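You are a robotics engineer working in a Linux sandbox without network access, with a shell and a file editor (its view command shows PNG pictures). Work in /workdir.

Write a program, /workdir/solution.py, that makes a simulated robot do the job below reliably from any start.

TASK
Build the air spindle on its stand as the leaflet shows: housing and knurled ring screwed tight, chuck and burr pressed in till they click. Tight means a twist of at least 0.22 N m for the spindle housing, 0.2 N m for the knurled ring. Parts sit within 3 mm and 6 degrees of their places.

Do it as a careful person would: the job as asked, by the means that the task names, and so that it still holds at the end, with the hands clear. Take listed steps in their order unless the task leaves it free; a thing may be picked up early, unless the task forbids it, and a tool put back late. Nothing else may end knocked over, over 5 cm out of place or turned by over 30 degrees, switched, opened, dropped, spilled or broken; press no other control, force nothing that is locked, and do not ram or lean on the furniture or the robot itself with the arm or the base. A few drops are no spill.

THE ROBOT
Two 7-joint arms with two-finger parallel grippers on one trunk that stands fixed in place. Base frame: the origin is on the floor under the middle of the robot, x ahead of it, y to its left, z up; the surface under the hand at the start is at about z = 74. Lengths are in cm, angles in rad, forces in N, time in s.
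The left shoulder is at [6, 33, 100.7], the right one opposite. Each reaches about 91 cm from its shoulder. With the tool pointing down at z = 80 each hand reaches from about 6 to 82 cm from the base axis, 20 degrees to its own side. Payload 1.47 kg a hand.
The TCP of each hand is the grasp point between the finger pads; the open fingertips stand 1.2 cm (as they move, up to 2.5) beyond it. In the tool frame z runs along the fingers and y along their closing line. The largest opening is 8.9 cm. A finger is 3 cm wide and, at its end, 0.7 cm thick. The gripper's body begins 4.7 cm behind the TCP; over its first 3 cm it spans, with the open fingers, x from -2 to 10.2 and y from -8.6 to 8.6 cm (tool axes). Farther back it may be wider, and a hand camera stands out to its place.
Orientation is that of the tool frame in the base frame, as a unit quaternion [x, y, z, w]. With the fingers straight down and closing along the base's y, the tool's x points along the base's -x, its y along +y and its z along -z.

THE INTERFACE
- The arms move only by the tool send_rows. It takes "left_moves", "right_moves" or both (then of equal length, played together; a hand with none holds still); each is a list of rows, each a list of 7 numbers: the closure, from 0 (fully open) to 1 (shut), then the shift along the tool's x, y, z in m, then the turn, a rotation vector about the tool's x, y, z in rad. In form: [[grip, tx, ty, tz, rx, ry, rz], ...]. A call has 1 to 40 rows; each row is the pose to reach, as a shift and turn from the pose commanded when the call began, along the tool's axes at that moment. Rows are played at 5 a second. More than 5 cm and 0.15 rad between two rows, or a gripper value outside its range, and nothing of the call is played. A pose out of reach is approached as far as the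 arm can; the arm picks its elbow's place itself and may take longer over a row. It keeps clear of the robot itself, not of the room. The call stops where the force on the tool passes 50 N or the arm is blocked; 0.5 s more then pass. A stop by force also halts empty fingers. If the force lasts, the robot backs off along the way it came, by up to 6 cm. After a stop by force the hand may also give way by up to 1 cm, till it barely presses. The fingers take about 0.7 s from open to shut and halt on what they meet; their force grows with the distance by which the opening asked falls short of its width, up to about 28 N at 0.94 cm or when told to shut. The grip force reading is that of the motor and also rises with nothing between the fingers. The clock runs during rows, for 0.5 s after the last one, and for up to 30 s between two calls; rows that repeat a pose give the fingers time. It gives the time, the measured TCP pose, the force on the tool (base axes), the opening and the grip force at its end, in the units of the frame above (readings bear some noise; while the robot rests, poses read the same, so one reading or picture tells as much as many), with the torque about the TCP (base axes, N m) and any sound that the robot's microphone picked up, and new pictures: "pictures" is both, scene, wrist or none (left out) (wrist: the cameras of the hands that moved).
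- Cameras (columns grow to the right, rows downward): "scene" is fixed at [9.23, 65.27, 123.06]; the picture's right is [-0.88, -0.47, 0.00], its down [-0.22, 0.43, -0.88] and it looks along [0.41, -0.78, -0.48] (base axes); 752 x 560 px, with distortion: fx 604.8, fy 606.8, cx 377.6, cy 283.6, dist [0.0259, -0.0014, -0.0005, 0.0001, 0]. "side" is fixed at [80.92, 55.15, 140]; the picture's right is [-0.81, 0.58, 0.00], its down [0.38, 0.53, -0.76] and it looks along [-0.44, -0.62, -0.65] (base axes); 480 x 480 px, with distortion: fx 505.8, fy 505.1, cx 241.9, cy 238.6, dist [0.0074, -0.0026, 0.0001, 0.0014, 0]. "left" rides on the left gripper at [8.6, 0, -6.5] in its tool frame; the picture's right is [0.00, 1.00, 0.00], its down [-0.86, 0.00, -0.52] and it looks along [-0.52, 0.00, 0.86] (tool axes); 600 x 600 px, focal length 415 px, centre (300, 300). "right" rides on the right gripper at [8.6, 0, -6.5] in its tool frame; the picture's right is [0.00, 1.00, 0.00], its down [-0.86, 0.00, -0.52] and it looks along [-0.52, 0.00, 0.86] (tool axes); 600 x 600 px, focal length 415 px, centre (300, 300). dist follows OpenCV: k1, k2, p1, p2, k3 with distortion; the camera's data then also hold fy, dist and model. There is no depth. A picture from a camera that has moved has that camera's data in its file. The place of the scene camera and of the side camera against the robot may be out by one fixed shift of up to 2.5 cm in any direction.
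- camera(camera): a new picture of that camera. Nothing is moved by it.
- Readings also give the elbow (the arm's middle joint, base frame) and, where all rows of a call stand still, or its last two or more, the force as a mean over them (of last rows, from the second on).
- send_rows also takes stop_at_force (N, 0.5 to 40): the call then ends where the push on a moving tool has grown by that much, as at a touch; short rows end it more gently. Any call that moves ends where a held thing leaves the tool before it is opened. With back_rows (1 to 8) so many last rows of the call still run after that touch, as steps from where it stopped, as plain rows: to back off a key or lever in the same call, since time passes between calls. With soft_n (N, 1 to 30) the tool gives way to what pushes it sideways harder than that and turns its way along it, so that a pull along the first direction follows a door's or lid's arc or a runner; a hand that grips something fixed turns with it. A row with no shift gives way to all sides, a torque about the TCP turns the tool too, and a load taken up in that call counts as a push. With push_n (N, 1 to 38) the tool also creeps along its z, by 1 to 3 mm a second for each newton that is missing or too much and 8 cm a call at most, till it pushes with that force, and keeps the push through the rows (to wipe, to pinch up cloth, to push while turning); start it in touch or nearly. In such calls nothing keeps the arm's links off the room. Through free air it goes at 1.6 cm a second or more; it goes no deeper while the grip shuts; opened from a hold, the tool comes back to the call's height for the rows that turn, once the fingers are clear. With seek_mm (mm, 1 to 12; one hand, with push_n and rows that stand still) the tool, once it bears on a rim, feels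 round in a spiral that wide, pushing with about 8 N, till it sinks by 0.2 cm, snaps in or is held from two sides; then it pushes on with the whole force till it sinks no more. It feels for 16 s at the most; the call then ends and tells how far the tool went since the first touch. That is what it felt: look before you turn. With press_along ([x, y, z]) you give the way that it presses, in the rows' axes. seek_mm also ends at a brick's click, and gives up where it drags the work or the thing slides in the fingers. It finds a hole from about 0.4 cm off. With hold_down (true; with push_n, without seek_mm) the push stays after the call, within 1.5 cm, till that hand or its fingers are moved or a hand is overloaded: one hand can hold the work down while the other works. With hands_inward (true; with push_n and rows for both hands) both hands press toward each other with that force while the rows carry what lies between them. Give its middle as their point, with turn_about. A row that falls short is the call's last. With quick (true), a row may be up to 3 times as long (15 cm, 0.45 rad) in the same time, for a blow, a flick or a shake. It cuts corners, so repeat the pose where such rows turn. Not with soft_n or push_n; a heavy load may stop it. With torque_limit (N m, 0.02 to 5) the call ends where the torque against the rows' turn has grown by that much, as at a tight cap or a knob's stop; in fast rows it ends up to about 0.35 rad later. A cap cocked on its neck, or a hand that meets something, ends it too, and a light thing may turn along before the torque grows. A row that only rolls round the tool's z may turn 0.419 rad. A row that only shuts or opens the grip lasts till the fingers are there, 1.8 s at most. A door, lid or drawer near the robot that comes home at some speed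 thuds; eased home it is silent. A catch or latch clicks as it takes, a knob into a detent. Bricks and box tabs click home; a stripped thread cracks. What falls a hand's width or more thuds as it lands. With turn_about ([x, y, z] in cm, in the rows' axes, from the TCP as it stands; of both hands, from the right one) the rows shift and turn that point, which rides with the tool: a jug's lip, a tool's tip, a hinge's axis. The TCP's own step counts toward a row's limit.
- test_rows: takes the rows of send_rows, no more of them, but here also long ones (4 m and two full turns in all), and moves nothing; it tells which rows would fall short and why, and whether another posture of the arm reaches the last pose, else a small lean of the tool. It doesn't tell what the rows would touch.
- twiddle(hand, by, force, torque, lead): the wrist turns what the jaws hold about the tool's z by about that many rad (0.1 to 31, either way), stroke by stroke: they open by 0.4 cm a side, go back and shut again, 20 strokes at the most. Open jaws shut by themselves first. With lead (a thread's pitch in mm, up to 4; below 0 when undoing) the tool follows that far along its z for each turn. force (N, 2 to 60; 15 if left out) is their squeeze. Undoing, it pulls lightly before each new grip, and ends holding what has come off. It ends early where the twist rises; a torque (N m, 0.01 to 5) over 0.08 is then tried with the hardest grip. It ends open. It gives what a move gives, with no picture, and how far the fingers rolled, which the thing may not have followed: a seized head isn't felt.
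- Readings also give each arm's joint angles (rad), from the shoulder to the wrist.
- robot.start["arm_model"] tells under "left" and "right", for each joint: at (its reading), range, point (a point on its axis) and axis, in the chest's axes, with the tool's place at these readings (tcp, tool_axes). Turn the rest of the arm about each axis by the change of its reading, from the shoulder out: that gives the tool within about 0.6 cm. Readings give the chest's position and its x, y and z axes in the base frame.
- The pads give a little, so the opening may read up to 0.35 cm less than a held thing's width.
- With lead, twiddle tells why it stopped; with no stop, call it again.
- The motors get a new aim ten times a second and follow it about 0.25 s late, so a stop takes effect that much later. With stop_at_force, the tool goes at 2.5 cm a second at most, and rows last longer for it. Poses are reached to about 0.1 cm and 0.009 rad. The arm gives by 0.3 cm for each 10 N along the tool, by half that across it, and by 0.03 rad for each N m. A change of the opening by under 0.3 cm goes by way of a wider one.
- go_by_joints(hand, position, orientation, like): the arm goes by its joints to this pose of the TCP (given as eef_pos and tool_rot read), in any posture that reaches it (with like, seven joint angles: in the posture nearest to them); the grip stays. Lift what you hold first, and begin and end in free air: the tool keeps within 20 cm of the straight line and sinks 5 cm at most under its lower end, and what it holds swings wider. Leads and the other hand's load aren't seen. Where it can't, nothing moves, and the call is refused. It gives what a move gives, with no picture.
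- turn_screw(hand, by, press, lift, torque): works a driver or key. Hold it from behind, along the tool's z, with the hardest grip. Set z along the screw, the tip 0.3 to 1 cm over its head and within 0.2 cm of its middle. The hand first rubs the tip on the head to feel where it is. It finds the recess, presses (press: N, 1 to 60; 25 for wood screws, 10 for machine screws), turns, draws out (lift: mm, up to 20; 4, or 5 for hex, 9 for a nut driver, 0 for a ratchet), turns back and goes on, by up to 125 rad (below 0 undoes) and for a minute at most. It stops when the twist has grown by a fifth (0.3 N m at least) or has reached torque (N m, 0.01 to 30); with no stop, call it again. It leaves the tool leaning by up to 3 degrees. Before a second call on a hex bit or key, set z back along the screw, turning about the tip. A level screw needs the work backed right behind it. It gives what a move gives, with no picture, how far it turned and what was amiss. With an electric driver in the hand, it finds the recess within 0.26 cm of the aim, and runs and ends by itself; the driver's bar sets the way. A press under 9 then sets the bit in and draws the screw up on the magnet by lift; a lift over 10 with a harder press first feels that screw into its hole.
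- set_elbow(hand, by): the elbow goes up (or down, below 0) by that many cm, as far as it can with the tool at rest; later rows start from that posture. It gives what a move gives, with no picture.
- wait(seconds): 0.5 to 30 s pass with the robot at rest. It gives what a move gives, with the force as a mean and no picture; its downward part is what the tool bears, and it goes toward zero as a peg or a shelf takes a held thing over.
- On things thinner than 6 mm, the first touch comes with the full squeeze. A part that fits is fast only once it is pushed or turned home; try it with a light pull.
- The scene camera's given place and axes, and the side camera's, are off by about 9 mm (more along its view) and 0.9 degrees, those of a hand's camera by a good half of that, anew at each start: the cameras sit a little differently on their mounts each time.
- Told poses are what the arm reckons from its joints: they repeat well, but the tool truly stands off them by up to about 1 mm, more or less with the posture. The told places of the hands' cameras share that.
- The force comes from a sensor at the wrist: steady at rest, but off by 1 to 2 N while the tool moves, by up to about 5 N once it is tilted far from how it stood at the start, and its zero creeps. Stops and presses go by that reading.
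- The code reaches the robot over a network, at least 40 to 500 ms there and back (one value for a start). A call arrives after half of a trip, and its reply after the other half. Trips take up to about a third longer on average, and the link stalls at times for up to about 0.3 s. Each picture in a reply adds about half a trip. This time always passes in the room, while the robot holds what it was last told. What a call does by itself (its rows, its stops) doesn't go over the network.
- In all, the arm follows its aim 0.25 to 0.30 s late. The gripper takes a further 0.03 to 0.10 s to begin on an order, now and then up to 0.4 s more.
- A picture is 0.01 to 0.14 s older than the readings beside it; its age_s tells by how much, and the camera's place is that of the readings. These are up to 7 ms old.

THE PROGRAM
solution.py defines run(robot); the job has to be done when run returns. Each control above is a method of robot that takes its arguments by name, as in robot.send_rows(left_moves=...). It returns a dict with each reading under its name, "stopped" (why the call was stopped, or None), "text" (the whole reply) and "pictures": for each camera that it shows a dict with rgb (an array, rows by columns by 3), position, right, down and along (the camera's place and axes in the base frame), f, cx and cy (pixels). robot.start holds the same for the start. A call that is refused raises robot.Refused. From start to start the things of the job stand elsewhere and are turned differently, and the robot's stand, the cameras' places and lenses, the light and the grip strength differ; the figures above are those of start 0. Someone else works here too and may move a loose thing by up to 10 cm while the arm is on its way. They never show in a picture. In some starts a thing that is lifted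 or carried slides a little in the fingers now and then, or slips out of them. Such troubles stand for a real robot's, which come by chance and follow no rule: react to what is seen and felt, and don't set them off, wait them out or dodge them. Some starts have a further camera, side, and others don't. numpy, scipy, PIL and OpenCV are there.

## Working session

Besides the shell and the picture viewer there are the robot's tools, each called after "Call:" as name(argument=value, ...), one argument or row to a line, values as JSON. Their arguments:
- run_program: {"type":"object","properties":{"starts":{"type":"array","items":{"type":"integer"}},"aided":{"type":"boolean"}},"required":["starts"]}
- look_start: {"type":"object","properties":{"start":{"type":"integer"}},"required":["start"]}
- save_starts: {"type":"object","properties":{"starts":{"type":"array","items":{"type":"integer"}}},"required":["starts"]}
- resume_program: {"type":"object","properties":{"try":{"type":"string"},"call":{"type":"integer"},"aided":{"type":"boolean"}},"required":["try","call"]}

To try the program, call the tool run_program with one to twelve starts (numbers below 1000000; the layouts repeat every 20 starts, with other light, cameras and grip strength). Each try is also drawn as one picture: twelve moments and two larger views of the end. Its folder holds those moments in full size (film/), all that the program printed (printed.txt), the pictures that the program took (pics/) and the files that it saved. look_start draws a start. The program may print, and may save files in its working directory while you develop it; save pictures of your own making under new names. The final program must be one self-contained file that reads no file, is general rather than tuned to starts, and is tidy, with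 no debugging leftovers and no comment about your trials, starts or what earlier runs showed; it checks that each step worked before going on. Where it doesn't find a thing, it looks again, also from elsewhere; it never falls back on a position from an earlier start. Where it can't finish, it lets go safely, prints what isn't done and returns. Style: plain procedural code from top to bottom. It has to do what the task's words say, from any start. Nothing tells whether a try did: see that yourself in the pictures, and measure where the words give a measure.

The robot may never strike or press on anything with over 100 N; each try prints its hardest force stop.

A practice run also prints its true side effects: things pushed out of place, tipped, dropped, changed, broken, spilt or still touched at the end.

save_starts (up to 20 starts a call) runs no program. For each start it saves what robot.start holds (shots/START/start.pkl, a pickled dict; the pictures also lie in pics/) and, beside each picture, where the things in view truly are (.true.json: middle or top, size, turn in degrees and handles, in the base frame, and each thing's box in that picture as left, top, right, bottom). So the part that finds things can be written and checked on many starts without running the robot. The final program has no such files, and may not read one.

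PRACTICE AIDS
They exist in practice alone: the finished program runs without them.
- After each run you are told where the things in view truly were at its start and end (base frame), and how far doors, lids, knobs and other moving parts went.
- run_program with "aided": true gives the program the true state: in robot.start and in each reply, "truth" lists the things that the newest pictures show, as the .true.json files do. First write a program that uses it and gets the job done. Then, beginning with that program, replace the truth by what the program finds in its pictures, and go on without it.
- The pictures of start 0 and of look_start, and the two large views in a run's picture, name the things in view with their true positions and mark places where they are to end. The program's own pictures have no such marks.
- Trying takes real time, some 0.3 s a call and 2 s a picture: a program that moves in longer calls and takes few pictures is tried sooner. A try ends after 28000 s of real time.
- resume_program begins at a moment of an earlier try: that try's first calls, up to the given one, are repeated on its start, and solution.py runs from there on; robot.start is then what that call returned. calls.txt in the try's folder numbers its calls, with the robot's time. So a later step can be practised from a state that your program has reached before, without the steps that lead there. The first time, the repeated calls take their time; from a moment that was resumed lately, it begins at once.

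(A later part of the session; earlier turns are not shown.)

```bash
cd /workdir; cat src/70_pick.py
```

```text
# ---------------------------------------------------------------- picking parts up
# A hold is the tool's pose in the part's frame; a grip is the part's pose in the tool's frame.

def top_hold(kind, yaw=0.0, slide=0.0):
    """The hold from above with which a part is built in; slide moves the part along the fingers' width."""
    width, height, offset = GRIPS[kind]
    axes = pointing(yaw, hand_lean.get(kind, 0))
    return frame(axes, (0, 0, height + 0.5) - axes @ (offset + slide, 0, tip_reach(width) - 0.5))


def can_set(hand, kind):
    return plan_setting(hand, dict(kind=kind, grip=inverse(top_hold(kind)))) is not None


def holds(part):
    """The holds that lead to building a part in, as (cost, style, hold, width): by its top, or by its foot to pass it."""
    kind, pose = part["kind"], part["pose"]
    yaws = (0, 180) if kind == "vane" else range(0, 360, 15)
    if upright(part):
        slides = (0,) if kind in ("vane", "piston") + SCREWED else (0, 0.6, -0.6)
        return [(2 * abs(slide), "top", top_hold(kind, yaw, slide), GRIPS[kind][0]) for slide in slides for yaw in yaws]
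    width, reach = FOOT_GRIPS[kind]
    if pose[2, 2] < -0.9:
        return [(3, "foot", frame(pointing(yaw, 180), (0, 0, reach - tip_reach(width))), width) for yaw in yaws]
    level = np.degrees(np.arctan2(pose[2, 1], pose[2, 0]))
    if kind == "vane":
        level = 90 * round(level / 90)
        width = width if level % 180 else GRIPS[kind][0]
    found = [(0, "top", top_hold(kind, yaw + level * (kind != "vane")), GRIPS[kind][0]) for yaw in yaws]
    for yaw in (level, level + 180):
        for lean in (90, -90):
            axes = pointing(yaw, lean)
            hold = frame(axes, (0, 0, reach - 1.6) - axes @ (0, 0, tip_reach(width) - 1.0))
            sunk = max(0.0, floor_under(part) + 0.1 - lowest_of(pose @ hold, width)[0]) / max(0.5, -(pose @ hold)[2, 2])
            hold = hold @ frame(pos=(0, 0, -sunk))
            if sunk < 1 and plan_passing("left", dict(kind=kind, grip=inverse(hold), width=width))[0] > 0.1:
                found.append((2, "foot", hold, width))
    return [(cost, style, hold, width) for cost, style, hold, width in found
            if (pose @ hold)[2, 2] < -0.6 and lowest_of(pose @ hold, width)[0] > floor_under(part) + 0.05]


def pinches_at(part, height, sides, extra):
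    """Holds with the ends of the fingers at a height of the part; each side is a heading and a roll about its axis."""
    kind, pose = part["kind"], part["pose"]
    point, axis = apply(pose, (0, 0, height)), pose[:3, 2]
    skin, floor = apply(pose, skin_of(kind, 0.3)) - point, floor_under(part)
    found = []
    for (yaw, roll), lean in itertools.product(sides, range(-45, 46, 15)):
        axes = Rotation.from_rotvec(roll * axis).as_matrix() @ pointing(yaw, lean)
        x, y, z = (skin @ axes).T
        for slide in (0, 0.6, -0.6, 1.0, -1.0, 1.3, -1.3):
            across = y[(np.abs(x + slide) < 1.5) & (z < 0.3)]
            if axes[2, 2] > -0.6 or not len(across) or np.ptp(across) > 7.4:
                continue
            width = np.ptp(across)
            touching = frame(axes, point + axes @ (-slide, across.min() + width / 2, -tip_reach(width)))
            spare = lowest_of(touching, width)[0] - floor - 0.08 - 0.7 * abs(axes[2, 1])
            depth = min(0.7, spare / -axes[2, 2])
            if depth > (-0.2 if kind == "vane" else 0.04 + 0.04 * width * (abs(axis[2]) < 0.9)):
                hold = inverse(pose) @ touching @ frame(pos=(0, 0, depth))
                stays_askew = abs(hold[2, 2]) < 0.65 and radius_of(kind) > 0.7 * length_of(kind)
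                cost = 8 + extra + abs(lean) / 30 + 2 * abs(roll) + 1.3 * slide ** 2 - 2 * depth + 5 * stays_askew
                found.append((cost, "pinch", hold, width))
    return found


def pinches(part):
    """Holds that only serve to take the part to a better place."""
    kind, axis = part["kind"], part["pose"][:3, 2]
    if abs(axis[2]) > 0.9:
        sides = [(yaw_of(part["pose"]) + yaw, 0) for yaw in range(0, 360, 90 if kind == "vane" else 15)]
    else:
        heading = np.degrees(np.arctan2(axis[1], axis[0]))
        rolls = (0,) if kind == "vane" else (0, 0.3, -0.3, 0.6, -0.6)
        sides = [(heading + yaw, roll) for yaw in (0, 180) for roll in rolls]
        sides += [(heading + 90, 0), (heading - 90, 0)] * (kind in FLAT_ENDED and bool(abs(axis[2]) < 0.2))
    return sorted(pinches_at(part, PINCH_HEIGHTS[kind], sides, 0), key=lambda entry: entry[0])


def slant_pinches(part):
    """Pinches from all sides and near the ends, for a part that lies against something."""
    heading, found = np.degrees(np.arctan2(part["pose"][1, 2], part["pose"][0, 2])), []
    for share, yaw in itertools.product((0.2, 0.5, 0.8), range(0, 360, 15)):
        extra = 6 + 5 * abs(share - 0.5) + abs(wrap(yaw, 180)) / 20
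        found += pinches_at(part, share * length_of(part["kind"]), [(heading + yaw, 0)], extra)
    return sorted(found, key=lambda entry: entry[0])


def floor_under(part):
    return max(BENCH_Z, bottom_of(part))


def room_at(pose, gap, points, load=None):
    """The least clearance of the hand on its way straight down to the pose."""
    room = clearance(pose, gap, points, load)
    return room if room <= 0 else min(room, *(clearance(shifted(pose, z=z), gap, points, load) for z in (2.5, 5, 8)))


def wrist_free(hand, pose, points):
    wrist = wrist_of(hand, pose)
    return not (norm(points[points[:, 2] > wrist[2] - WRIST_RADIUS] - wrist, axis=1) < WRIST_RADIUS).any()


def plan_pick(part, ways, ignored=()):
    """The best of these ways of taking a part as (cost, hand, style, hold, width, opening), or an infinite cost."""
    able = {hand: can_set(hand, part["kind"]) for hand in HANDS}
    points, best = obstacles(middle_of(part), 28, [part, *ignored]), (np.inf,)
    for (cost, style, hold, width), hand in itertools.product(ways(part), HANDS):
        pose = part["pose"] @ hold
        relayed = style != "pinch" and not able[hand if style == "top" else other_hand(hand)]
        cost += 5 * relayed + abs(roll_of(hand, pose) - roll_of(hand, tool[hand])) / 400 + stretch(hand, pose) / 60
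        if cost < best[0] and reachable(hand, pose) and reachable(hand, shifted(pose, z=10)) \
                and lowest_of(pose, width)[1] > BENCH_Z + 0.8 and wrist_free(hand, pose, points):
            for margin in (0.7, 0.35):
                room = room_at(pose, width + 2 * margin, points)
                total = cost + (0.7 - margin) * 2 + 3 * max(0, 1.2 - room) ** 2 + 10 * (room < 0.2)
                if room > 0.02 and total < best[0]:
                    best = (total, hand, style, hold, width, width + 2 * margin)
    return best


def hemming_in(part):
    """The loose parts that would have to go for a hand to get at this one."""
    movable = [thing for thing in loose if thing is not part and not in_rack(thing)]
    cost, *plan = min((plan_pick(part, ways, movable) for ways in (holds, pinches)), key=lambda plan: plan[0])
    if cost == np.inf:
        return []
    _, _, hold, _, gap = plan
    return [thing for thing in movable
            if room_at(part["pose"] @ hold, gap, apply(thing["pose"], skin_of(thing["kind"], 0.45))) < 0.3]


def easiest(parts):
    """That one of the parts which is easiest to take, and the plan for it; None if none can be taken."""
    options = [((np.inf,), None)]
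    for ways, enough in ((holds, 9), (pinches, 20), (slant_pinches, np.inf)):
        options += [(plan_pick(part, ways), part) for part in parts]
        plan, part = min(options, key=lambda option: option[0][0])
        if plan[0] < enough:
            return part, plan
    return None


def choose_part(kind):
    """A loose part of this kind, or else a part that hems it in, and the plan for taking it."""
    parts = [thing for thing in loose if thing["kind"] == kind]
    if kind in SLENDER and not any(can_set(hand, kind) for hand in HANDS):
        # A leaning hand reaches farther.
        hand_lean[kind] = -20
    if choice := easiest(parts) or easiest([thing for part in parts for thing in hemming_in(part)]):
        return choice
    barred.clear()
    forget(parts[0])
    lost.append(parts[0])
    raise Trouble(f"no hand can get at the {kind}")


def in_hand(hand):
    return dict(kind=held[hand]["kind"], pose=tool[hand] @ held[hand]["grip"])


def holding(hand):
    """Whether something keeps the fingers from shutting as far as they were told."""
    return gap_of(hand) > (1 - closure[hand]) * OPEN_GAP + min(0.25, 0.5 * held[hand]["width"])


def same_width(hand):
    return holding(hand) and abs(gap_of(hand) - held[hand]["width"]) < 0.45


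def fit_grip(hand, view, spread, start=None):
    """The held part as the picture shows it, in the tool's frame."""
    part = dict(kind=held[hand]["kind"], pose=held[hand]["grip"] if start is None else start)
    return refine(part, [dict(view, tool=np.eye(4))], spread, (6, 4, 2, 2), [])


def slid_grips(hand, view, turns, shifts, spread):
    """The likeliest ways in which the held part sits, of those with these turns and shifts between the fingers."""
    load = held[hand]
    pivot = frame(pos=apply(load["grip"], (0, 0, BURR_RIM if swivels(load) else length_of(load["kind"]) / 2)))
    turned = [dict(kind=load["kind"], pose=pivot @ frame(turn("xy", angles)) @ inverse(pivot) @ load["grip"])
              for angles in turns]
    swept = sorted((sweep(part, [dict(view, tool=np.eye(4))], shifts) for part in turned), key=lambda part: -part["score"])
    return [fit_grip(hand, view, spread, part["pose"]) for part in swept[:3]]


def swivels(load):
    """Whether the part can swing to all sides in the fingers, as the burr does that is held by the rim of its head."""
    return load["kind"] == "burr" and load["width"] > 0.8


def between_pads(part, gap):
    x, y, z = apply(part["pose"], skin_of(part["kind"], 0.3)).T
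    return ((np.abs(x) < 1.5) & (np.abs(y) > gap / 2 - 0.2) & (np.abs(z - tip_reach(gap) + 1.9) < 2)).any()


def follow_grip(hand, view):
    """Measure again how the held part sits: it may have slid or tilted in the fingers."""
    def ends(pose):
        return apply(pose, [(0, 0, 0), (0, 0, length_of(load["kind"]))]) - MOUNT[:3, 3]

    def differs(part):
        # A change along the line of sight alone is more likely the fit's error than a slide.
        return norm(np.cross(ends(part["pose"]), unit(ends(load["grip"]))), axis=1).max() > 0.1

    def credit(part):
        return part["share"] - (part is not level) * (0.08 + min(0.1, 0.15 * norm(middle_of(part) - middle_of(still))))

    load = held[hand]
    if not holding(hand):
        raise Trouble(f"the {load['kind']} has left the fingers")
    swivel = swivels(load) * np.array([0, 0.03, 0, 0.05, 0.05, 0])
    steady, free = swivel + (0.2, 0.02, 0, 0, 0, 0), swivel + (0.15, 0.02, 0.15, 0, 0.05, 0)
    still = fit_grip(hand, view, steady)
    turns = itertools.product((-3, 0, 3), range(-10, 11, 2)) if swivels(load) else [(0, 0)]
    level = max(slid_grips(hand, view, turns, np.outer(np.arange(-0.5, 0.51, 0.03), (1, 0, 0)), steady),
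                key=lambda part: part["share"])
    level = level if level["share"] > still["share"] + 0.03 else still
    fits = [level, fit_grip(hand, view, free)]
    for tilts, reach in (([0], 0.9), (range(-24, 25, 4), 0.3), (range(-24, 25, 4), 0.9), (range(-45, 46, 5), 3.6)):
        rolls = range(-15, 16, 3) if swivels(load) and reach < 0.5 else [0]
        if reach < 1 or max(part["share"] for part in fits) < 0.7 * load["share"]:
            shifts = grid(reach, max(0.06, reach / 24))[:, [0, 2, 1]]
            fits += [part for part in slid_grips(hand, view, itertools.product(rolls, tilts), shifts, free)
                     if between_pads(part, load["width"])]
    best = max(fits, key=credit)
    dbg("  inhand", level["pose"][:3, 3] - load["grip"][:3, 3], "%.2f, moved %.2f" % (level["share"], best["share"]))
    if differs(best): dbg("  SLID?", load["kind"], middle_of(best) - middle_of(still), np.degrees(rotvec(best["pose"] @ inverse(load["grip"])))[:2].round(1), "%.2f>%.2f" % (level["share"], best["share"]))
    load["grip"] = (best if differs(best) else level)["pose"]


def close_on(robot, hand, part, style, width):
    """Shut the fingers on the part and measure how it sits in them."""
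    set_gap(robot, hand, 0 if style == "pinch" else width - 1.2)
    view = look(robot, hand)
    grip = inverse(tool[hand]) @ part["pose"]
    if style == "top" and part["kind"] != "vane":
        grip = frame(top_hold(part["kind"])[:3, :3].T, grip[:3, 3])
    off_middle = apply(grip, (0, 0, length_of(part["kind"]) / 2))[1]
    held[hand] = dict(kind=part["kind"], grip=shifted(grip, y=-off_middle), style=style, width=width, rest=part["pose"])
    if not (holding(hand) if style == "pinch" else same_width(hand)):
        del held[hand]
        set_gap(robot, hand, max(width, gap_of(hand)) + 0.8)
        raise Trouble(f"the fingers did not close on the {part['kind']}")
    measured = fit_grip(hand, view, (0.2, 0.02, 0, 0, 0, 0))
    if style == "top" and part["kind"] == "rotor":
        measured["pose"][:3, :3] = with_slots(measured, dict(view, tool=np.eye(4)), [])["pose"][:3, :3]
    dbg("  gap", gap_of(hand), "grip", grip[:3, 3], "->", measured["pose"][:3, 3], "%.2f" % measured["share"])
    held[hand].update(grip=measured["pose"], share=measured["share"], width=gap_of(hand))


def lift_off(robot, hand):
    """Ease a fallen part off what it lies on: upward or, if it catches, along its axis. Tells whether it came free."""
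    axis = in_hand(hand)["pose"][:3, 2]
    ways = (np.array([0, 0, 1]), axis * np.sign(axis[2]))
    return any(not feel(robot, hand, steps_to(tool[hand], shifted(tool[hand], *1.6 * way), 0.5), 12) for way in ways)


def locate(part, views):
    """The part as close pictures show it near the place where it was thought to be."""
    kind = part["kind"]
    if in_rack(part):
        rack = min(fixtures, key=lambda thing: norm(middle_of(thing) - middle_of(part)))
        motion, _ = correction([rack, part], views[-1:], (0.5, 0.5, 0, 0, 0, 0.02), (7, 4, 2), fixtures + loose)
        tries = [judged(dict(part, pose=motion @ part["pose"]), views[-1:], (0.02, 0.05, 0, 0, 0, 0))]
    else:
        spread = (1, 1, 0, 0, 0, 0 if upright(part) and kind != "vane" else 0.2)
        tries = [judged(sweep(part, views, grid(0.6, 0.1)), views, spread, (5, 3, 2, 2))]
        if kind == "piston":
            tries.append(best_at(kind, middle_of(part), resting_poses(kind)[:1], views))
    if max(thing["score"] for thing in tries) < SURE or not upright(part):
        tries.append(best_at(kind, middle_of(part), resting_poses(kind), views))
    best = max(tries, key=lambda thing: merit(thing) - clashes(thing) + 0.04 * (thing is tries[0]))
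    askew = judged(best, views, (0.3, 0.3, 0.3, 0.1, 0.1, 0.1 * (not upright(best))), (6, 4, 2, 2))
    return askew if askew["score"] > best["score"] + 0.15 and not in_rack(best) else best


def free_places():
    """Places on the bench that both hands reach well, each with its distance from the nearest thing."""
    stand = fixtures[0]["pose"][:3, 3]
    points = obstacles(stand, 50)[:, :2]
    places = [place for place in (stand[0], 0, BENCH_Z) + grid(21, 3) if max(30, stand[0] - 16) < place[0] < stand[0] + 13
              and all(stretch(hand, frame(DOWN, place)) < 61 for hand in HANDS)]
    return [(place, min(norm(points - place[:2], axis=1).min(), (place[0] - stand[0] + 26) / 2)) for place in places]


def plan_placing(hand):
    """How the held part is to rest on the bench, so that it can be taken well from there."""
    load = held[hand]
    kind, rests = load["kind"], [np.eye(3)]
    if load["style"] != "top":
        rests = [load["rest"][:3, :3]] + [np.eye(3), turn("y", 180)] * (kind not in WOBBLY)
    points, options = obstacles(fixtures[0]["pose"][:3, 3], 50), []
    places = sorted(((norm(place[:2] - tool[hand][:2, 3]) / 12 - min(room, 7), place) for place, room in free_places()),
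                    key=lambda entry: entry[0])
    for (cost, place), rest, yaw in itertools.product(places[:10], on_bench(kind, rests), range(0, 360, 20)):
        part = dict(kind=kind, pose=frame(turn("z", yaw), place) @ rest)
        pose = part["pose"] @ inverse(load["grip"])
        tips, bulk = lowest_of(pose, load["width"])
        if pose[2, 2] < -0.59 and tips > BENCH_Z - 0.9 and bulk > BENCH_Z + 0.5 and reachable(hand, pose):
            room = room_at(pose, load["width"] + 1, points, load) if wrist_free(hand, pose, points) else -1
            turning = abs(roll_of(hand, pose) - roll_of(hand, tool[hand]))
            options.append((cost + 3 * max(0, 2 - room) ** 2 + turning / 100 - 3 * upright(part), part))
    if not options:
        raise Trouble(f"there is no place to put the {kind} down")
    parts = [part for _, part in sorted(options, key=lambda option: option[0])[:60]]
    return next((part for part in parts if plan_pick(right_way_up(part), holds)[0] < 5.5), parts[0])


def right_way_up(part):
    """The same part; if it is alike at both ends, with its upper end taken for its top."""
    return turned_over(part) if part["kind"] in REVERSIBLE and part["pose"][2, 2] < -0.1 else part


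def turned_over(part):
    return dict(part, pose=part["pose"] @ frame(turn("y", 180), (0, 0, length_of(part["kind"]))))


def pick(robot, kind):
    """Take a loose part of this kind, or learn from the pictures on the way that things lie otherwise."""
    part, (_, hand, style, hold, width, gap) = choose_part(kind)
    pose = part["pose"] @ hold
    dbg("PLAN", part["kind"], hand, style, "cost %.1f" % _, middle_of(part), "roll %.0f stretch %.1f gap %.1f" % (roll_of(hand, pose), stretch(hand, pose), gap))
    tips = lowest_of(pose, gap)[0]
    near = max(3.0, top_of(part) + 0.8 - tips)
    high = max(near, BENCH_Z + TALLEST - tips)
    park(robot, other_hand(hand))
    travel(robot, hand, shifted(pose, z=high), gap)
    views = [look(robot, hand)]
    if review(views[0]):
        return
    if high > near + 1.5:
        check(move(robot, hand, shifted(pose, z=near), 2.0))
        views.append(look(robot, hand))
        if review(views[1]):
            return
    forget(part)
    seen = locate(part, views)
    dbg("PICK", kind, hand, "seen", seen["pose"][:3, 3], seen["pose"][:3, 3] - part["pose"][:3, 3], "up %.2f score %.2f share %.2f" % (seen["pose"][2, 2], seen["score"], seen["share"]))
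    if seen["score"] < LIKELY:
        lost.append(part)
        mistaken.append(part)
        return
    loose.append(seen)
    if norm(middle_of(seen) - middle_of(part)) > 0.6 or norm(rotvec(inverse(part["pose"]) @ seen["pose"])) > 0.2:
        return
    pose = seen["pose"] @ hold
    above = at_height(pose, tool[hand][2, 3] - 0.3)
    barred.append((hand, pose))
    if tips < floor_under(part) + 0.12 or top_of(part) < floor_under(part) + 0.5:
        feel(robot, hand, [above] + steps_to(above, shifted(pose, z=floor_under(part) - tips - 0.3), 0.3), 3.5)
    else:
        feel(robot, hand, [above] + steps_to(above, pose, 1.0), 5)
    if tool[hand][2, 3] > pose[2, 3] + 0.25:
        forget(seen)
        lost.append(seen)
        raise Trouble(f"the hand met something on its way down to the {part['kind']}")
    close_on(robot, hand, seen, style, width)
    if not upright(seen) and not lift_off(robot, hand):
        release(robot, hand)
        raise Trouble(f"the {part['kind']} is caught")
    barred.pop()
    forget(seen)


def release(robot, hand):
    """Open the fingers a little. Gives the part where the hand left it."""
    part = in_hand(hand)
    set_gap(robot, hand, gap_of(hand) + 0.8)
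    del held[hand]
    return part


def put_down(robot, hand):
    """Set the held part on a free place of the bench."""
    part = plan_placing(hand)
    dbg("PUTDOWN", part["kind"], middle_of(part), "up %.2f" % part["pose"][2, 2])
    park(robot, other_hand(hand))
    travel(robot, hand, shifted(part["pose"] @ inverse(held[hand]["grip"]), z=2))
    follow_grip(hand, look(robot, hand))
    pose = part["pose"] @ inverse(held[hand]["grip"])
    above = shifted(pose, z=1.2)
    feel(robot, hand, steps_to(tool[hand], above, 0.4) + steps_to(above, shifted(pose, z=-0.6), 0.25), 3.5)
    release(robot, hand)
    loose.append(right_way_up(part))


def hand_points(pose, gap):
    """Points all over a hand."""
    points = np.vstack([np.stack(np.meshgrid(*[np.linspace(a, b, int((b - a) / 0.8) + 2) for a, b in zip(low, high)]), -1).reshape(-1, 3)
                        for low, high in hand_boxes(gap)])
    return apply(pose, np.vstack([points, points * (1, -1, 1)]))


def plan_passing(giver, load):
    """For passing a part, each hand leaning to its own side: the room between them, the giver's axes, the taker's hold."""
    kind, side, flipped = load["kind"], HANDS[giver], load["grip"][2, 2] > 0.7
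    closing = 0 if kind == "vane" else yaw_of(inverse(load["grip"]))
    options = [(-np.inf, 0.0, None, None)]
    for sign, roll in itertools.product((1, -1), (45, -45) if flipped and kind != "chuck" else (0,)):
        giving = frame(pointing(-90 * side * sign, (90 if flipped else 45) * sign) @ turn("z", roll))
        points = hand_points(giving, load["width"])
        for yaw in range(0, 360, 180 if kind == "vane" else 90):
            hold = top_hold(kind, closing + yaw)
            taking = giving @ load["grip"] @ hold
            if taking[2, 2] < 0.3 and side * taking[1, 2] > 0.3:
                room, before = (clearance(drawn_back(taking, by), GRIPS[kind][0] + 1.2, points) for by in (0, 2))
                ease = flipped * (giving[2, 0] + taking[2, 0]) - abs(taking[2, 1]) + taking[0, 0] / 2
                options.append((min(room, 0.2) + min(before, 2) / 10 + ease / 50, room, giving[:3, :3], hold))
    return max(options, key=lambda option: option[0])[1:]


def drawn_back(pose, distance):
    return pose @ frame(pos=(0, 0, -distance))


def passing_place(load, axes, hold):
    """The giver's pose over a free place of the bench, no higher than both hands need."""
    points = obstacles(fixtures[0]["pose"][:3, 3], 70)
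    places = sorted((entry for entry in free_places() if entry[0][0] > 35),
                    key=lambda entry: abs(entry[0][1]) / 6 - min(entry[1], 7))
    lowest = max(BENCH_Z + 8, wrist_clear_at(frame(axes)), wrist_clear_at(frame(axes) @ load["grip"] @ hold))
    for height, (place, _) in itertools.product(np.arange(lowest, lowest + 30, 3), places[:10]):
        giving = frame(axes, (*place[:2], height))
        poses = [drawn_back(pose, by) for pose in (giving, giving @ load["grip"] @ hold) for by in (0, 7, 14, 20)]
        if min(clearance(giving, 7, points, load), *(clearance(pose, 7, points) for pose in poses)) > 2:
            return giving
    raise Trouble("there is no room for both hands")


def pass_over(robot, giver):
    """Pass a part that is held by its foot to the other hand, which takes it by its top."""
    taker, kind = other_hand(giver), held[giver]["kind"]
    width, height, _ = GRIPS[kind]
    _, axes, hold = plan_passing(giver, held[giver])
    back = max(3.5, length_of(kind) - height + 1.5)
    travel(robot, giver, passing_place(held[giver], axes, hold))
    travel(robot, taker, drawn_back(in_hand(giver)["pose"] @ hold, 20), width + 1.4)
    follow_grip(giver, look(robot, giver))
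    check(move(robot, taker, drawn_back(in_hand(giver)["pose"] @ hold, back), 3.0))
    view = look(robot, taker)
    view["free"] &= ~shadow(view, [apply(tool[giver], lump) for lump in finger_lumps(gap_of(giver))], 2) \
        | shadow_of(view, [in_hand(giver)], 8)
    own = dict(view, tool=np.eye(4))
    part = dict(kind=kind, pose=inverse(tool[taker]) @ in_hand(giver)["pose"])
    seen = refine(sweep(part, [own], grid(0.4, 0.05)), [own], (0.2, 0.2, 0.05, 0.01, 0.01, 0), others=[])
    dbg("PASS", kind, seen["pose"][:3, 3] - part["pose"][:3, 3], np.degrees(rotvec(seen["pose"] @ inverse(part["pose"]))), "%.2f" % seen["share"])
    part = dict(kind=kind, pose=tool[taker] @ seen["pose"])
    pose = part["pose"] @ hold
    feel(robot, taker, steps_to(drawn_back(pose, back), pose, 0.4), 4)
    try:
        close_on(robot, taker, part, "top", width)
        release(robot, giver)
    finally:
        empty = giver if taker in held else taker
        clear = drawn_back(tool[empty], 6)
        play(robot, empty, steps_to(tool[empty], clear, 1.5) + steps_to(clear, drawn_back(clear, 14)))
```

```bash
cd /workdir; cat src/80_build.py src/90_run.py; cat dbg.py x_stress.py
```

```text
# ---------------------------------------------------------------- building parts in

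def top_of_work():
    return max(thing["pose"][2, 3] + length_of(thing["kind"]) for thing in fixtures[1:2] + built)


def built_rotor():
    return next(thing for thing in built if thing["kind"] == "rotor")


def open_seats():
    """The poses that the next part can have when it is home."""
    kind, home = STEPS[len(built)][:2]
    middle = at_height(fixtures[0]["pose"], BENCH_Z + home)
    if kind == "piston":
        seats = [middle @ frame(pos=(x, y, 0)) for x, y in PISTON_BORES]
    elif kind == "vane":
        seats = [at_height(built_rotor()["pose"], BENCH_Z + home) @ frame(turn("z", yaw)) @ frame(pos=(VANE_CIRCLE, 0, 0))
                 for yaw in range(0, 360, 90)]
    elif kind == "rotor":
        # The slots are set so that the wrist on the vanes' side can turn to all four.
        vanes = np.mean([middle_of(thing)[1] for thing in loose + lost if thing["kind"] == "vane"])
        heading = arm_heading("left" if vanes > 0 else "right", frame(DOWN, middle[:3, 3]))
        seats = [frame(turn("z", heading + 45), middle[:3, 3])]
    else:
        seats = [middle]
    return [seat for seat in seats
            if not any(thing["kind"] == kind and norm(thing["pose"][:3, 3] - seat[:3, 3]) < 0.8 for thing in built)]


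def nearest_seat(pose):
    return min(open_seats(), key=lambda seat: norm(seat[:2, 3] - pose[:2, 3]))


def hover_of(kind):
    """How high over the work a part is measured. The burr's dark foot must not stand against the black chuck."""
    return 2.6 if kind == "burr" else 1.3


def plan_setting(hand, load):
    """The pose of the part, just above the work, from which this hand can set it in; None if it cannot."""
    kind, stand = load["kind"], fixtures[0]["pose"][:3, 3]
    points, options = obstacles(stand, 28, fixtures[:3] + built), []
    for seat in open_seats():
        for yaw in range(0, 360, {"vane": 180, "piston": 90, "rotor": 90}.get(kind, 30)):
            above = at_height(seat, top_of_work() + hover_of(kind)) @ frame(turn("z", yaw))
            pose = above @ inverse(load["grip"])
            if reachable(hand, pose) and (kind != "vane" or norm(pose[:2, 3] - stand[:2]) > VANE_CIRCLE + 0.75):
                room = clearance(shifted(pose, z=seat[2, 3] - above[2, 3]), GRIPS[kind][0] + 1, points)
                turning = abs(roll_of(hand, pose) - roll_of(hand, tool[hand]))
                options.append((3 * max(0, 2 - room) ** 2 + turning / 200, above))
    return min(options, key=lambda option: option[0])[1] if options else None


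def locate_work(view, newcomers):
    """Bring the stand and what is built on it into line with the picture; the newcomers may hide some of it."""
    showing = [thing for thing in built if thing["kind"] != "vane"][-4:]
    others = fixtures + loose + built + newcomers
    motion, share = correction(fixtures[:2] + showing, [view], (0.5, 0.5, 0, 0, 0, 0), (8, 5, 3, 2), others)
    dbg("  work", motion[:2, 3], "%.2f" % share)
    if len(built) > 6:
        upper = [dict(thing, pose=motion @ thing["pose"]) for thing in showing[-3:]]
        finer, _ = correction(upper, [view], (0.05, 0.05, 0, 0, 0, 0), (3, 2, 2), upper + newcomers)
        dbg("  top", finer[:2, 3], "%.2f" % _)
        motion = finer @ motion
    for thing in fixtures[:3] + built:
        thing["pose"] = motion @ thing["pose"]


def check_work(views, newcomers):
    """Count as lost the parts that have been knocked off the work. Tells whether all are still there."""
    count = len(built)
    while built and built[-1]["kind"] not in SCREWED + CLICKED + ("piston",):
        top = next(thing for thing in reversed(built) if thing["kind"] != "vane")
        others = [thing for thing in fixtures + loose + built + newcomers if thing is not top]
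        outlines = [project(view, seen_outline(top, camera_of(view)[:3, 3], others, 0.12)[:, :3]) for view in views]
        shares = [refine(top, [view], (0.2, 0.2, 0.03, 0, 0, 0), (6, 4, 2), others)["share"]
                  for view, outline in zip(views, outlines) if sample(view["free"], outline, False).sum() > 100]
        if max(shares, default=1) > 0.3:
            break
        dbg("GONE", built[-1]["kind"], "from the work", shares)
        lost.append(built.pop())
    return len(built) == count


def aim(robot, hand):
    """From a picture, the pose of the tool in which the held part would be home."""
    view = look(robot, hand)
    follow_grip(hand, view)
    part = in_hand(hand)
    locate_work(view, [part])
    review(view)
    if not check_work([view], [part]):
        raise Trouble("parts have come off the work")
    if part["kind"] == "vane":
        rotor = built_rotor()
        seen = with_slots(rotor, view, [thing for thing in built if thing is not rotor] + [part])
        dbg("  slots", seen["pose"][:3, 3] - rotor["pose"][:3, 3], "%.1f %.2f" % (yaw_of(seen["pose"]), seen["share"]))
        offset = seen["pose"][:3, 3] - rotor["pose"][:3, 3]
        rotor["pose"] = frame(seen["pose"][:3, :3], rotor["pose"][:3, 3])
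        seat = shifted(nearest_seat(part["pose"]), *offset)
        yaw = 180 * round((yaw_of(part["pose"]) - yaw_of(seat)) / 180)
    else:
        seat = nearest_seat(part["pose"])
        yaw = yaw_of(part["pose"]) - yaw_of(seat)
    return seat @ frame(turn("z", yaw)) @ inverse(held[hand]["grip"])


def lower_in(robot, hand):
    """Lower the held part into its seat, feeling round where it bears on a rim. Tells whether it went in."""
    kind, home, rest, face = STEPS[len(built)]
    touching, seeking, spiral = FEELING.get(kind, (6, 10, 2))
    hover = tool[hand][2, 3]
    for attempt in range(5):
        pose = aim(robot, hand)
        if not attempt and bottom_of(in_hand(hand)) < top_of_work() + 0.4:
            raise Trouble(f"the {kind} has slid down in the fingers")
        level = max(pose[2, 3] + rest - home, pose[2, 3] + BENCH_Z + face - lowest_of(pose, gap_of(hand))[0])
        above = at_height(pose, tool[hand][2, 3] - 0.15)
        way = steps_to(tool[hand], above, 0.3) + [above] + steps_to(above, at_height(pose, level - 0.35), 0.3)
        dbg("  err", pose[:2, 3] - tool[hand][:2, 3])
        feel(robot, hand, way, touching)
        dbg("TOUCH", kind, "%.2f" % (tool[hand][2, 3] - level), tool[hand][:2, 3] - pose[:2, 3])
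        before = np.inf
        while level + 0.13 < tool[hand][2, 3] < before - 0.15 and same_width(hand):
            before = tool[hand][2, 3]
            press_down(robot, hand, seeking, 2, seek_mm=spiral + min(attempt, 2) * (kind != "burr"))
            dbg("SEEK", kind, "%.2f" % (tool[hand][2, 3] - level), tool[hand][:2, 3] - pose[:2, 3])
        if not same_width(hand):
            raise Trouble(f"the {kind} has slipped")
        beside = tool[hand][2, 3] < pose[2, 3] - 0.5
        if tool[hand][2, 3] < level + 0.22 + 0.04 * attempt and not beside:
            return True
        check(move(robot, hand, at_height(tool[hand], hover if beside or kind == "burr" else tool[hand][2, 3] + 0.9), 0.5))
    return False


def screw_tight(robot, hand):
    """Turn the part that rests on its thread till the twist at the wrist shows that it is tight."""
    part = in_hand(hand)
    x, _, z = held[hand]["grip"][:3, 3] - inverse(top_hold(part["kind"]))[:3, 3]
    if abs(x) > 0.12 or abs(z) > 0.2 or held[hand]["grip"][2, 2] > -0.9995:
        release(robot, hand)
        resting = at_height(fixtures[0]["pose"], BENCH_Z + STEPS[len(built)][2])
        check(move(robot, hand, resting @ top_hold(part["kind"], yaw_of(tool[hand]) - yaw_of(resting)), 0.3))
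    held.pop(hand, None)
    for _ in range(5):
        reply = note(robot.twiddle(hand=hand, by=30, force=25, torque=TIGHT, lead=THREAD_PITCH_MM))
        closure[hand] = 1 - gap_of(hand) / OPEN_GAP
        if reply["stopped"]:
            return "torque asked for" in reply["stopped"]
    return False


def press_home(robot, hand):
    """Push on the part till it clicks. If it had clicked before, it shows that by withstanding a light pull."""
    for force in (12, 22, 34):
        press_down(robot, hand, force, 8)
        if sounds:
            break
    press_down(robot, hand, 1, 5)
    fast = bool(sounds)
    if not fast:
        fast = feel(robot, hand, steps_to(tool[hand], shifted(tool[hand], z=0.5), 0.1), 4)
        press_down(robot, hand, 14, 8)
        press_down(robot, hand, 1, 5)
    release(robot, hand)
    return fast or bool(sounds)


def seen_in_seat(views, near):
    """The next part as the pictures show it in or over the seat that is near a pose, and whether it is home."""
    kind, others = STEPS[len(built)][0], fixtures + built
    locate_work(views[-1], [dict(kind=kind, pose=nearest_seat(near))])
    home = dict(kind=kind, pose=nearest_seat(near))
    raised = sweep(home, views, grid(0.05, 0.05, np.arange(0.5, 3.0, 0.05)), others)
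    low = max((refine(start, views, (0.06, 0.06, 0, 0, 0, 0), (4, 3, 2))
               for start in (home, sweep(home, views, grid(0.15, 0.03), others))), key=lambda thing: thing["share"])
    high = refine(raised, views, (0.06, 0.06, 0.1, 0, 0, 0), (4, 3, 2))
    # An empty slot or bore has the outline of its part, so there the colour must decide.
    weight = 0.8 if kind in ("vane", "piston") else 0.5
    for thing in (low, high):
        thing["score"] = thing["share"] * (1 - weight + weight * max(presence(thing, view, others) for view in views))
    dbg("SEEN", kind, ["%.2f/%.2f" % (t["pose"][2, 3] - home["pose"][2, 3], t["score"]) for t in (low, high)])
    if high["score"] > low["score"] + 0.12 and high["pose"][2, 3] > home["pose"][2, 3] + (0.6 if kind == "vane" else 0.35):
        return dict(high, home=False)
    return dict(home, score=max(low["score"], high["score"] - 0.12), home=True)


def inspect(robot, hand, near):
    """Draw the hand back and look at the part that it has left."""
    kind, home = STEPS[len(built)][:2]
    top = max(top_of_work(), BENCH_Z + home + length_of(kind))
    clear = shifted(tool[hand], z=max(2.5, top + 1.5 - lowest_of(tool[hand], gap_of(hand))[0]))
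    aside = steps_to(clear, clear @ frame(pos=(-4, 4, -1)), 2.0) if kind == "vane" else []
    check(play(robot, hand, steps_to(tool[hand], clear, 1.2) + [clear] + aside))
    return seen_in_seat([look(robot, hand)], near)


def tamp(robot, hand, pose):
    """Press with the fingertips on a part that has stuck where the tool let go of it."""
    above = at_height(pose, tool[hand][2, 3] + 1)
    check(move(robot, hand, above, 2.0))
    set_gap(robot, hand, GRIPS[STEPS[len(built)][0]][0] - 1.3)
    feel(robot, hand, steps_to(above, pose, 0.3), 10)


def set_in(robot, hand, above):
    """Carry the held part to the work, set it in, make it fast and check it."""
    kind, _, _, face = STEPS[len(built)]
    park(robot, other_hand(hand))
    travel(robot, hand, above @ inverse(held[hand]["grip"]))
    sounds.clear()
    if not lower_in(robot, hand):
        if kind == "chuck":
            # Its ends look alike, but only one fits the spindle.
            held[hand].update(style="foot", grip=inverse(tool[hand]) @ turned_over(in_hand(hand))["pose"])
        else:
            put_down(robot, hand)
        raise Trouble(f"the {kind} does not go in")
    fast, left_at = False, tool[hand]
    if kind in SCREWED:
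        fast = screw_tight(robot, hand)
    elif kind in CLICKED:
        fast = press_home(robot, hand)
    else:
        release(robot, hand)
    seen = inspect(robot, hand, above)
    if face and seen["score"] > LIKELY and not seen["home"]:
        tamp(robot, hand, left_at)
        seen = inspect(robot, hand, above)
    if fast and seen["home"]:
        built.append(seen)
    elif seen["score"] < LIKELY:
        lost.append(seen)
        raise Trouble(f"the {kind} is not seen in its place")
    elif not take_stock(seen):
        raise Trouble(f"the {kind} is not home")


def take_stock(seen):
    """Count a part that rests in its seat as built if it needs nothing more, else as loose. Tells if it is built."""
    done = seen["home"] and seen["kind"] not in SCREWED + CLICKED
    (built if done else loose).append(seen)
    return done


# ---------------------------------------------------------------- the job

def advance(robot, troubles):
    """Do the next thing that brings the job forward."""
    kind = STEPS[len(built)][0]
    at_hand = any(thing["kind"] == kind for thing in loose)
    wanted = [thing for thing in lost if "sought" not in thing or (thing["kind"] == kind and not at_hand)]
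    if not fixtures:
        survey(robot, 3 * (troubles % 3))
    elif held:
        hand, load = next(iter(held.items()))
        style = load["style"] if load["kind"] == kind else None
        if style == "top" and (above := plan_setting(hand, load)) is not None:
            set_in(robot, hand, above)
        elif style == "foot" and can_set(other_hand(hand), kind) and plan_passing(hand, load)[0] > 0:
            pass_over(robot, hand)
        else:
            put_down(robot, hand)
    elif wanted:
        wanted[0]["sought"] = True
        search(robot, wanted[0])
        lost[:] = [thing for thing in lost if thing is not wanted[0]]
    else:
        pick(robot, kind)


def note_slips(robot):
    """What has left the fingers is lost and gets time to come to rest; what has turned in them is to be put down."""
    for hand in list(held):
        if not holding(hand):
            dbg("DROPPED", held[hand]["kind"], tool[hand][:3, 3])
            lost.append(in_hand(hand))
            del held[hand]
            note(robot.wait(seconds=2))
        elif not same_width(hand):
            dbg("NOTE width changed", held[hand]["width"], gap_of(hand))
            held[hand].update(style="pinch", width=gap_of(hand))


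def clear_away(robot):
    """Put down what is still held and take both hands away from the work."""
    for hand in sorted(HANDS, key=lambda hand: abs(tool[hand][1, 3])):
        try:
            if hand in held:
                put_down(robot, hand)
            park(robot, hand)
        except (Trouble, robot.Refused) as trouble:
            print(f"The {hand} hand could not be cleared away: {trouble}")


def run(robot):
    robot = Spy(robot)  # dbg(
    note(robot.start)
    resume(robot)  # dbg(
    troubles = turns = 0
    while len(built) < len(STEPS) and troubles < 10 and turns < 45 and readings["time_s"] < 6000:
        done = len(built)
        snap(robot, str(robot.n))  # dbg(
        try:
            advance(robot, troubles)
        except (Trouble, robot.Refused) as trouble:
            print(f"Setback at the {STEPS[done][0]}: {trouble}")
            dbg("TROUBLE", trouble)
            troubles += 1
            note(robot.wait(seconds=0.5))
        note_slips(robot)
        turns += 1
        if len(built) > done:
            troubles = turns = 0
            barred.clear()
    clear_away(robot)
    if len(built) < len(STEPS):
        print("Not built in: " + ", ".join(step[0] for step in STEPS[len(built):]))
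    else:
        print("The spindle is built.")

# ---- DEBUG
import pickle as _pk, time as _tm, os as _os
LOG=[]
def dbg(*a):
    with open('dbg.txt','a') as f: print('%6.1f'%readings.get('time_s',0),*a,file=f)
np.set_printoptions(precision=2,suppress=True,linewidth=200)
def state(): return dict(told_mount=told_mount,barred=barred,mount_error=mount_error,bench_tint=bench_tint,fixtures=fixtures,loose=loose,lost=lost,mistaken=mistaken,built=built,closure=closure,held=held)
class Spy:
    def __init__(s,r): s.r=r; s.start=r.start; s.Refused=r.Refused; s.n=0; s.truth=None; s.tried=set(); s.rng=np.random.default_rng(int(abs(sum(r.start["left_eef_pos"])*1e4)))
    def __getattr__(s,k):
        def f(**kw):
            fake=False
            if STRESS and k=='send_rows' and len(kw)==1 and len(held)==1:
                h=next(iter(held)); rows=kw.get(h+'_moves',[])
                if len(rows)>9 and len(built) not in s.tried:
                    s.tried.add(len(built))
                    if s.rng.random()<STRESS.get(held[h]['kind'],STRESS['*']):
                        i=int(s.rng.integers(3,len(rows)-1)); rows=[list(r) for r in (rows+[rows[-1]]*5)[:i+5]]
                        for r in rows[i:i+2]: r[0]=max(0.0,1-(held[h]['width']+0.5)/OPEN_GAP)
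                        kw={h+'_moves':rows}; fake=True; dbg('NOTE test drop row',i)
            rep=getattr(s.r,k)(**kw); s.n+=1
            if fake: rep['stopped']=rep['stopped'] or 'test drop'
            if k=='camera':
                s.truth=rep.get('truth')
                p=dict(rep['pictures'][kw['camera']]); p['rgb']=cv2.imencode('.png',p['rgb'])[1]
                _os.makedirs('st',exist_ok=True); _pk.dump((kw['camera'],readings.get(kw['camera']+'_finger_gap'),p,state(),rep.get('truth')),open('st/%d.pkl'%s.n,'wb')); dbg('   #%d pic'%s.n)
            else:
                h=kw.get('hand') or ('left' if 'left_moves' in kw else 'right')
                ex=[l for l in rep['text'].split('\n') if not l.startswith(('left_','right_','chest','time_s')) and 'joints allow' not in l]
                dbg('   #%d'%s.n,k[:7],h[0],len(kw.get(h+'_moves',[])),{a:b for a,b in kw.items() if 'moves' not in a and a!='hand'} or '',rep.get(h+'_eef_pos'),'F',rep.get(h+'_force'),'Tz',rep.get(h+'_wrist_torque',[0,0,0])[2],'gap',rep.get(h+'_finger_gap'),'q',' '.join('%.1f'%q for q in rep.get(h+'_joint angles',[])),' | '.join(ex).replace('the force on the tool changed by as much as was asked; the commanded pose now lies on the row\'s line, as far along as the tool got','TOUCH'))
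            return rep
        return f
def snap(robot,tag):
    _os.makedirs('st',exist_ok=True); _pk.dump(state(),open('st/state_%s.pkl'%tag,'wb')); dbg('   # SNAP',tag,'cpu %.0f'%_tm.process_time())
def restore(f):
    for k,v in _pk.load(open(f,'rb')).items():
        g=globals()[k]; g.clear(); (g.update if isinstance(g,dict) else g.extend)(v)
RESUME=None; STRESS=None
def resume(robot):
    _pk.dump({k:v for k,v in robot.start.items() if k!='pictures'},open('start.pkl','wb'))
    if RESUME: restore(RESUME)
STRESS={"*":0.3,"piston":0.15,"vane":0.2}
```

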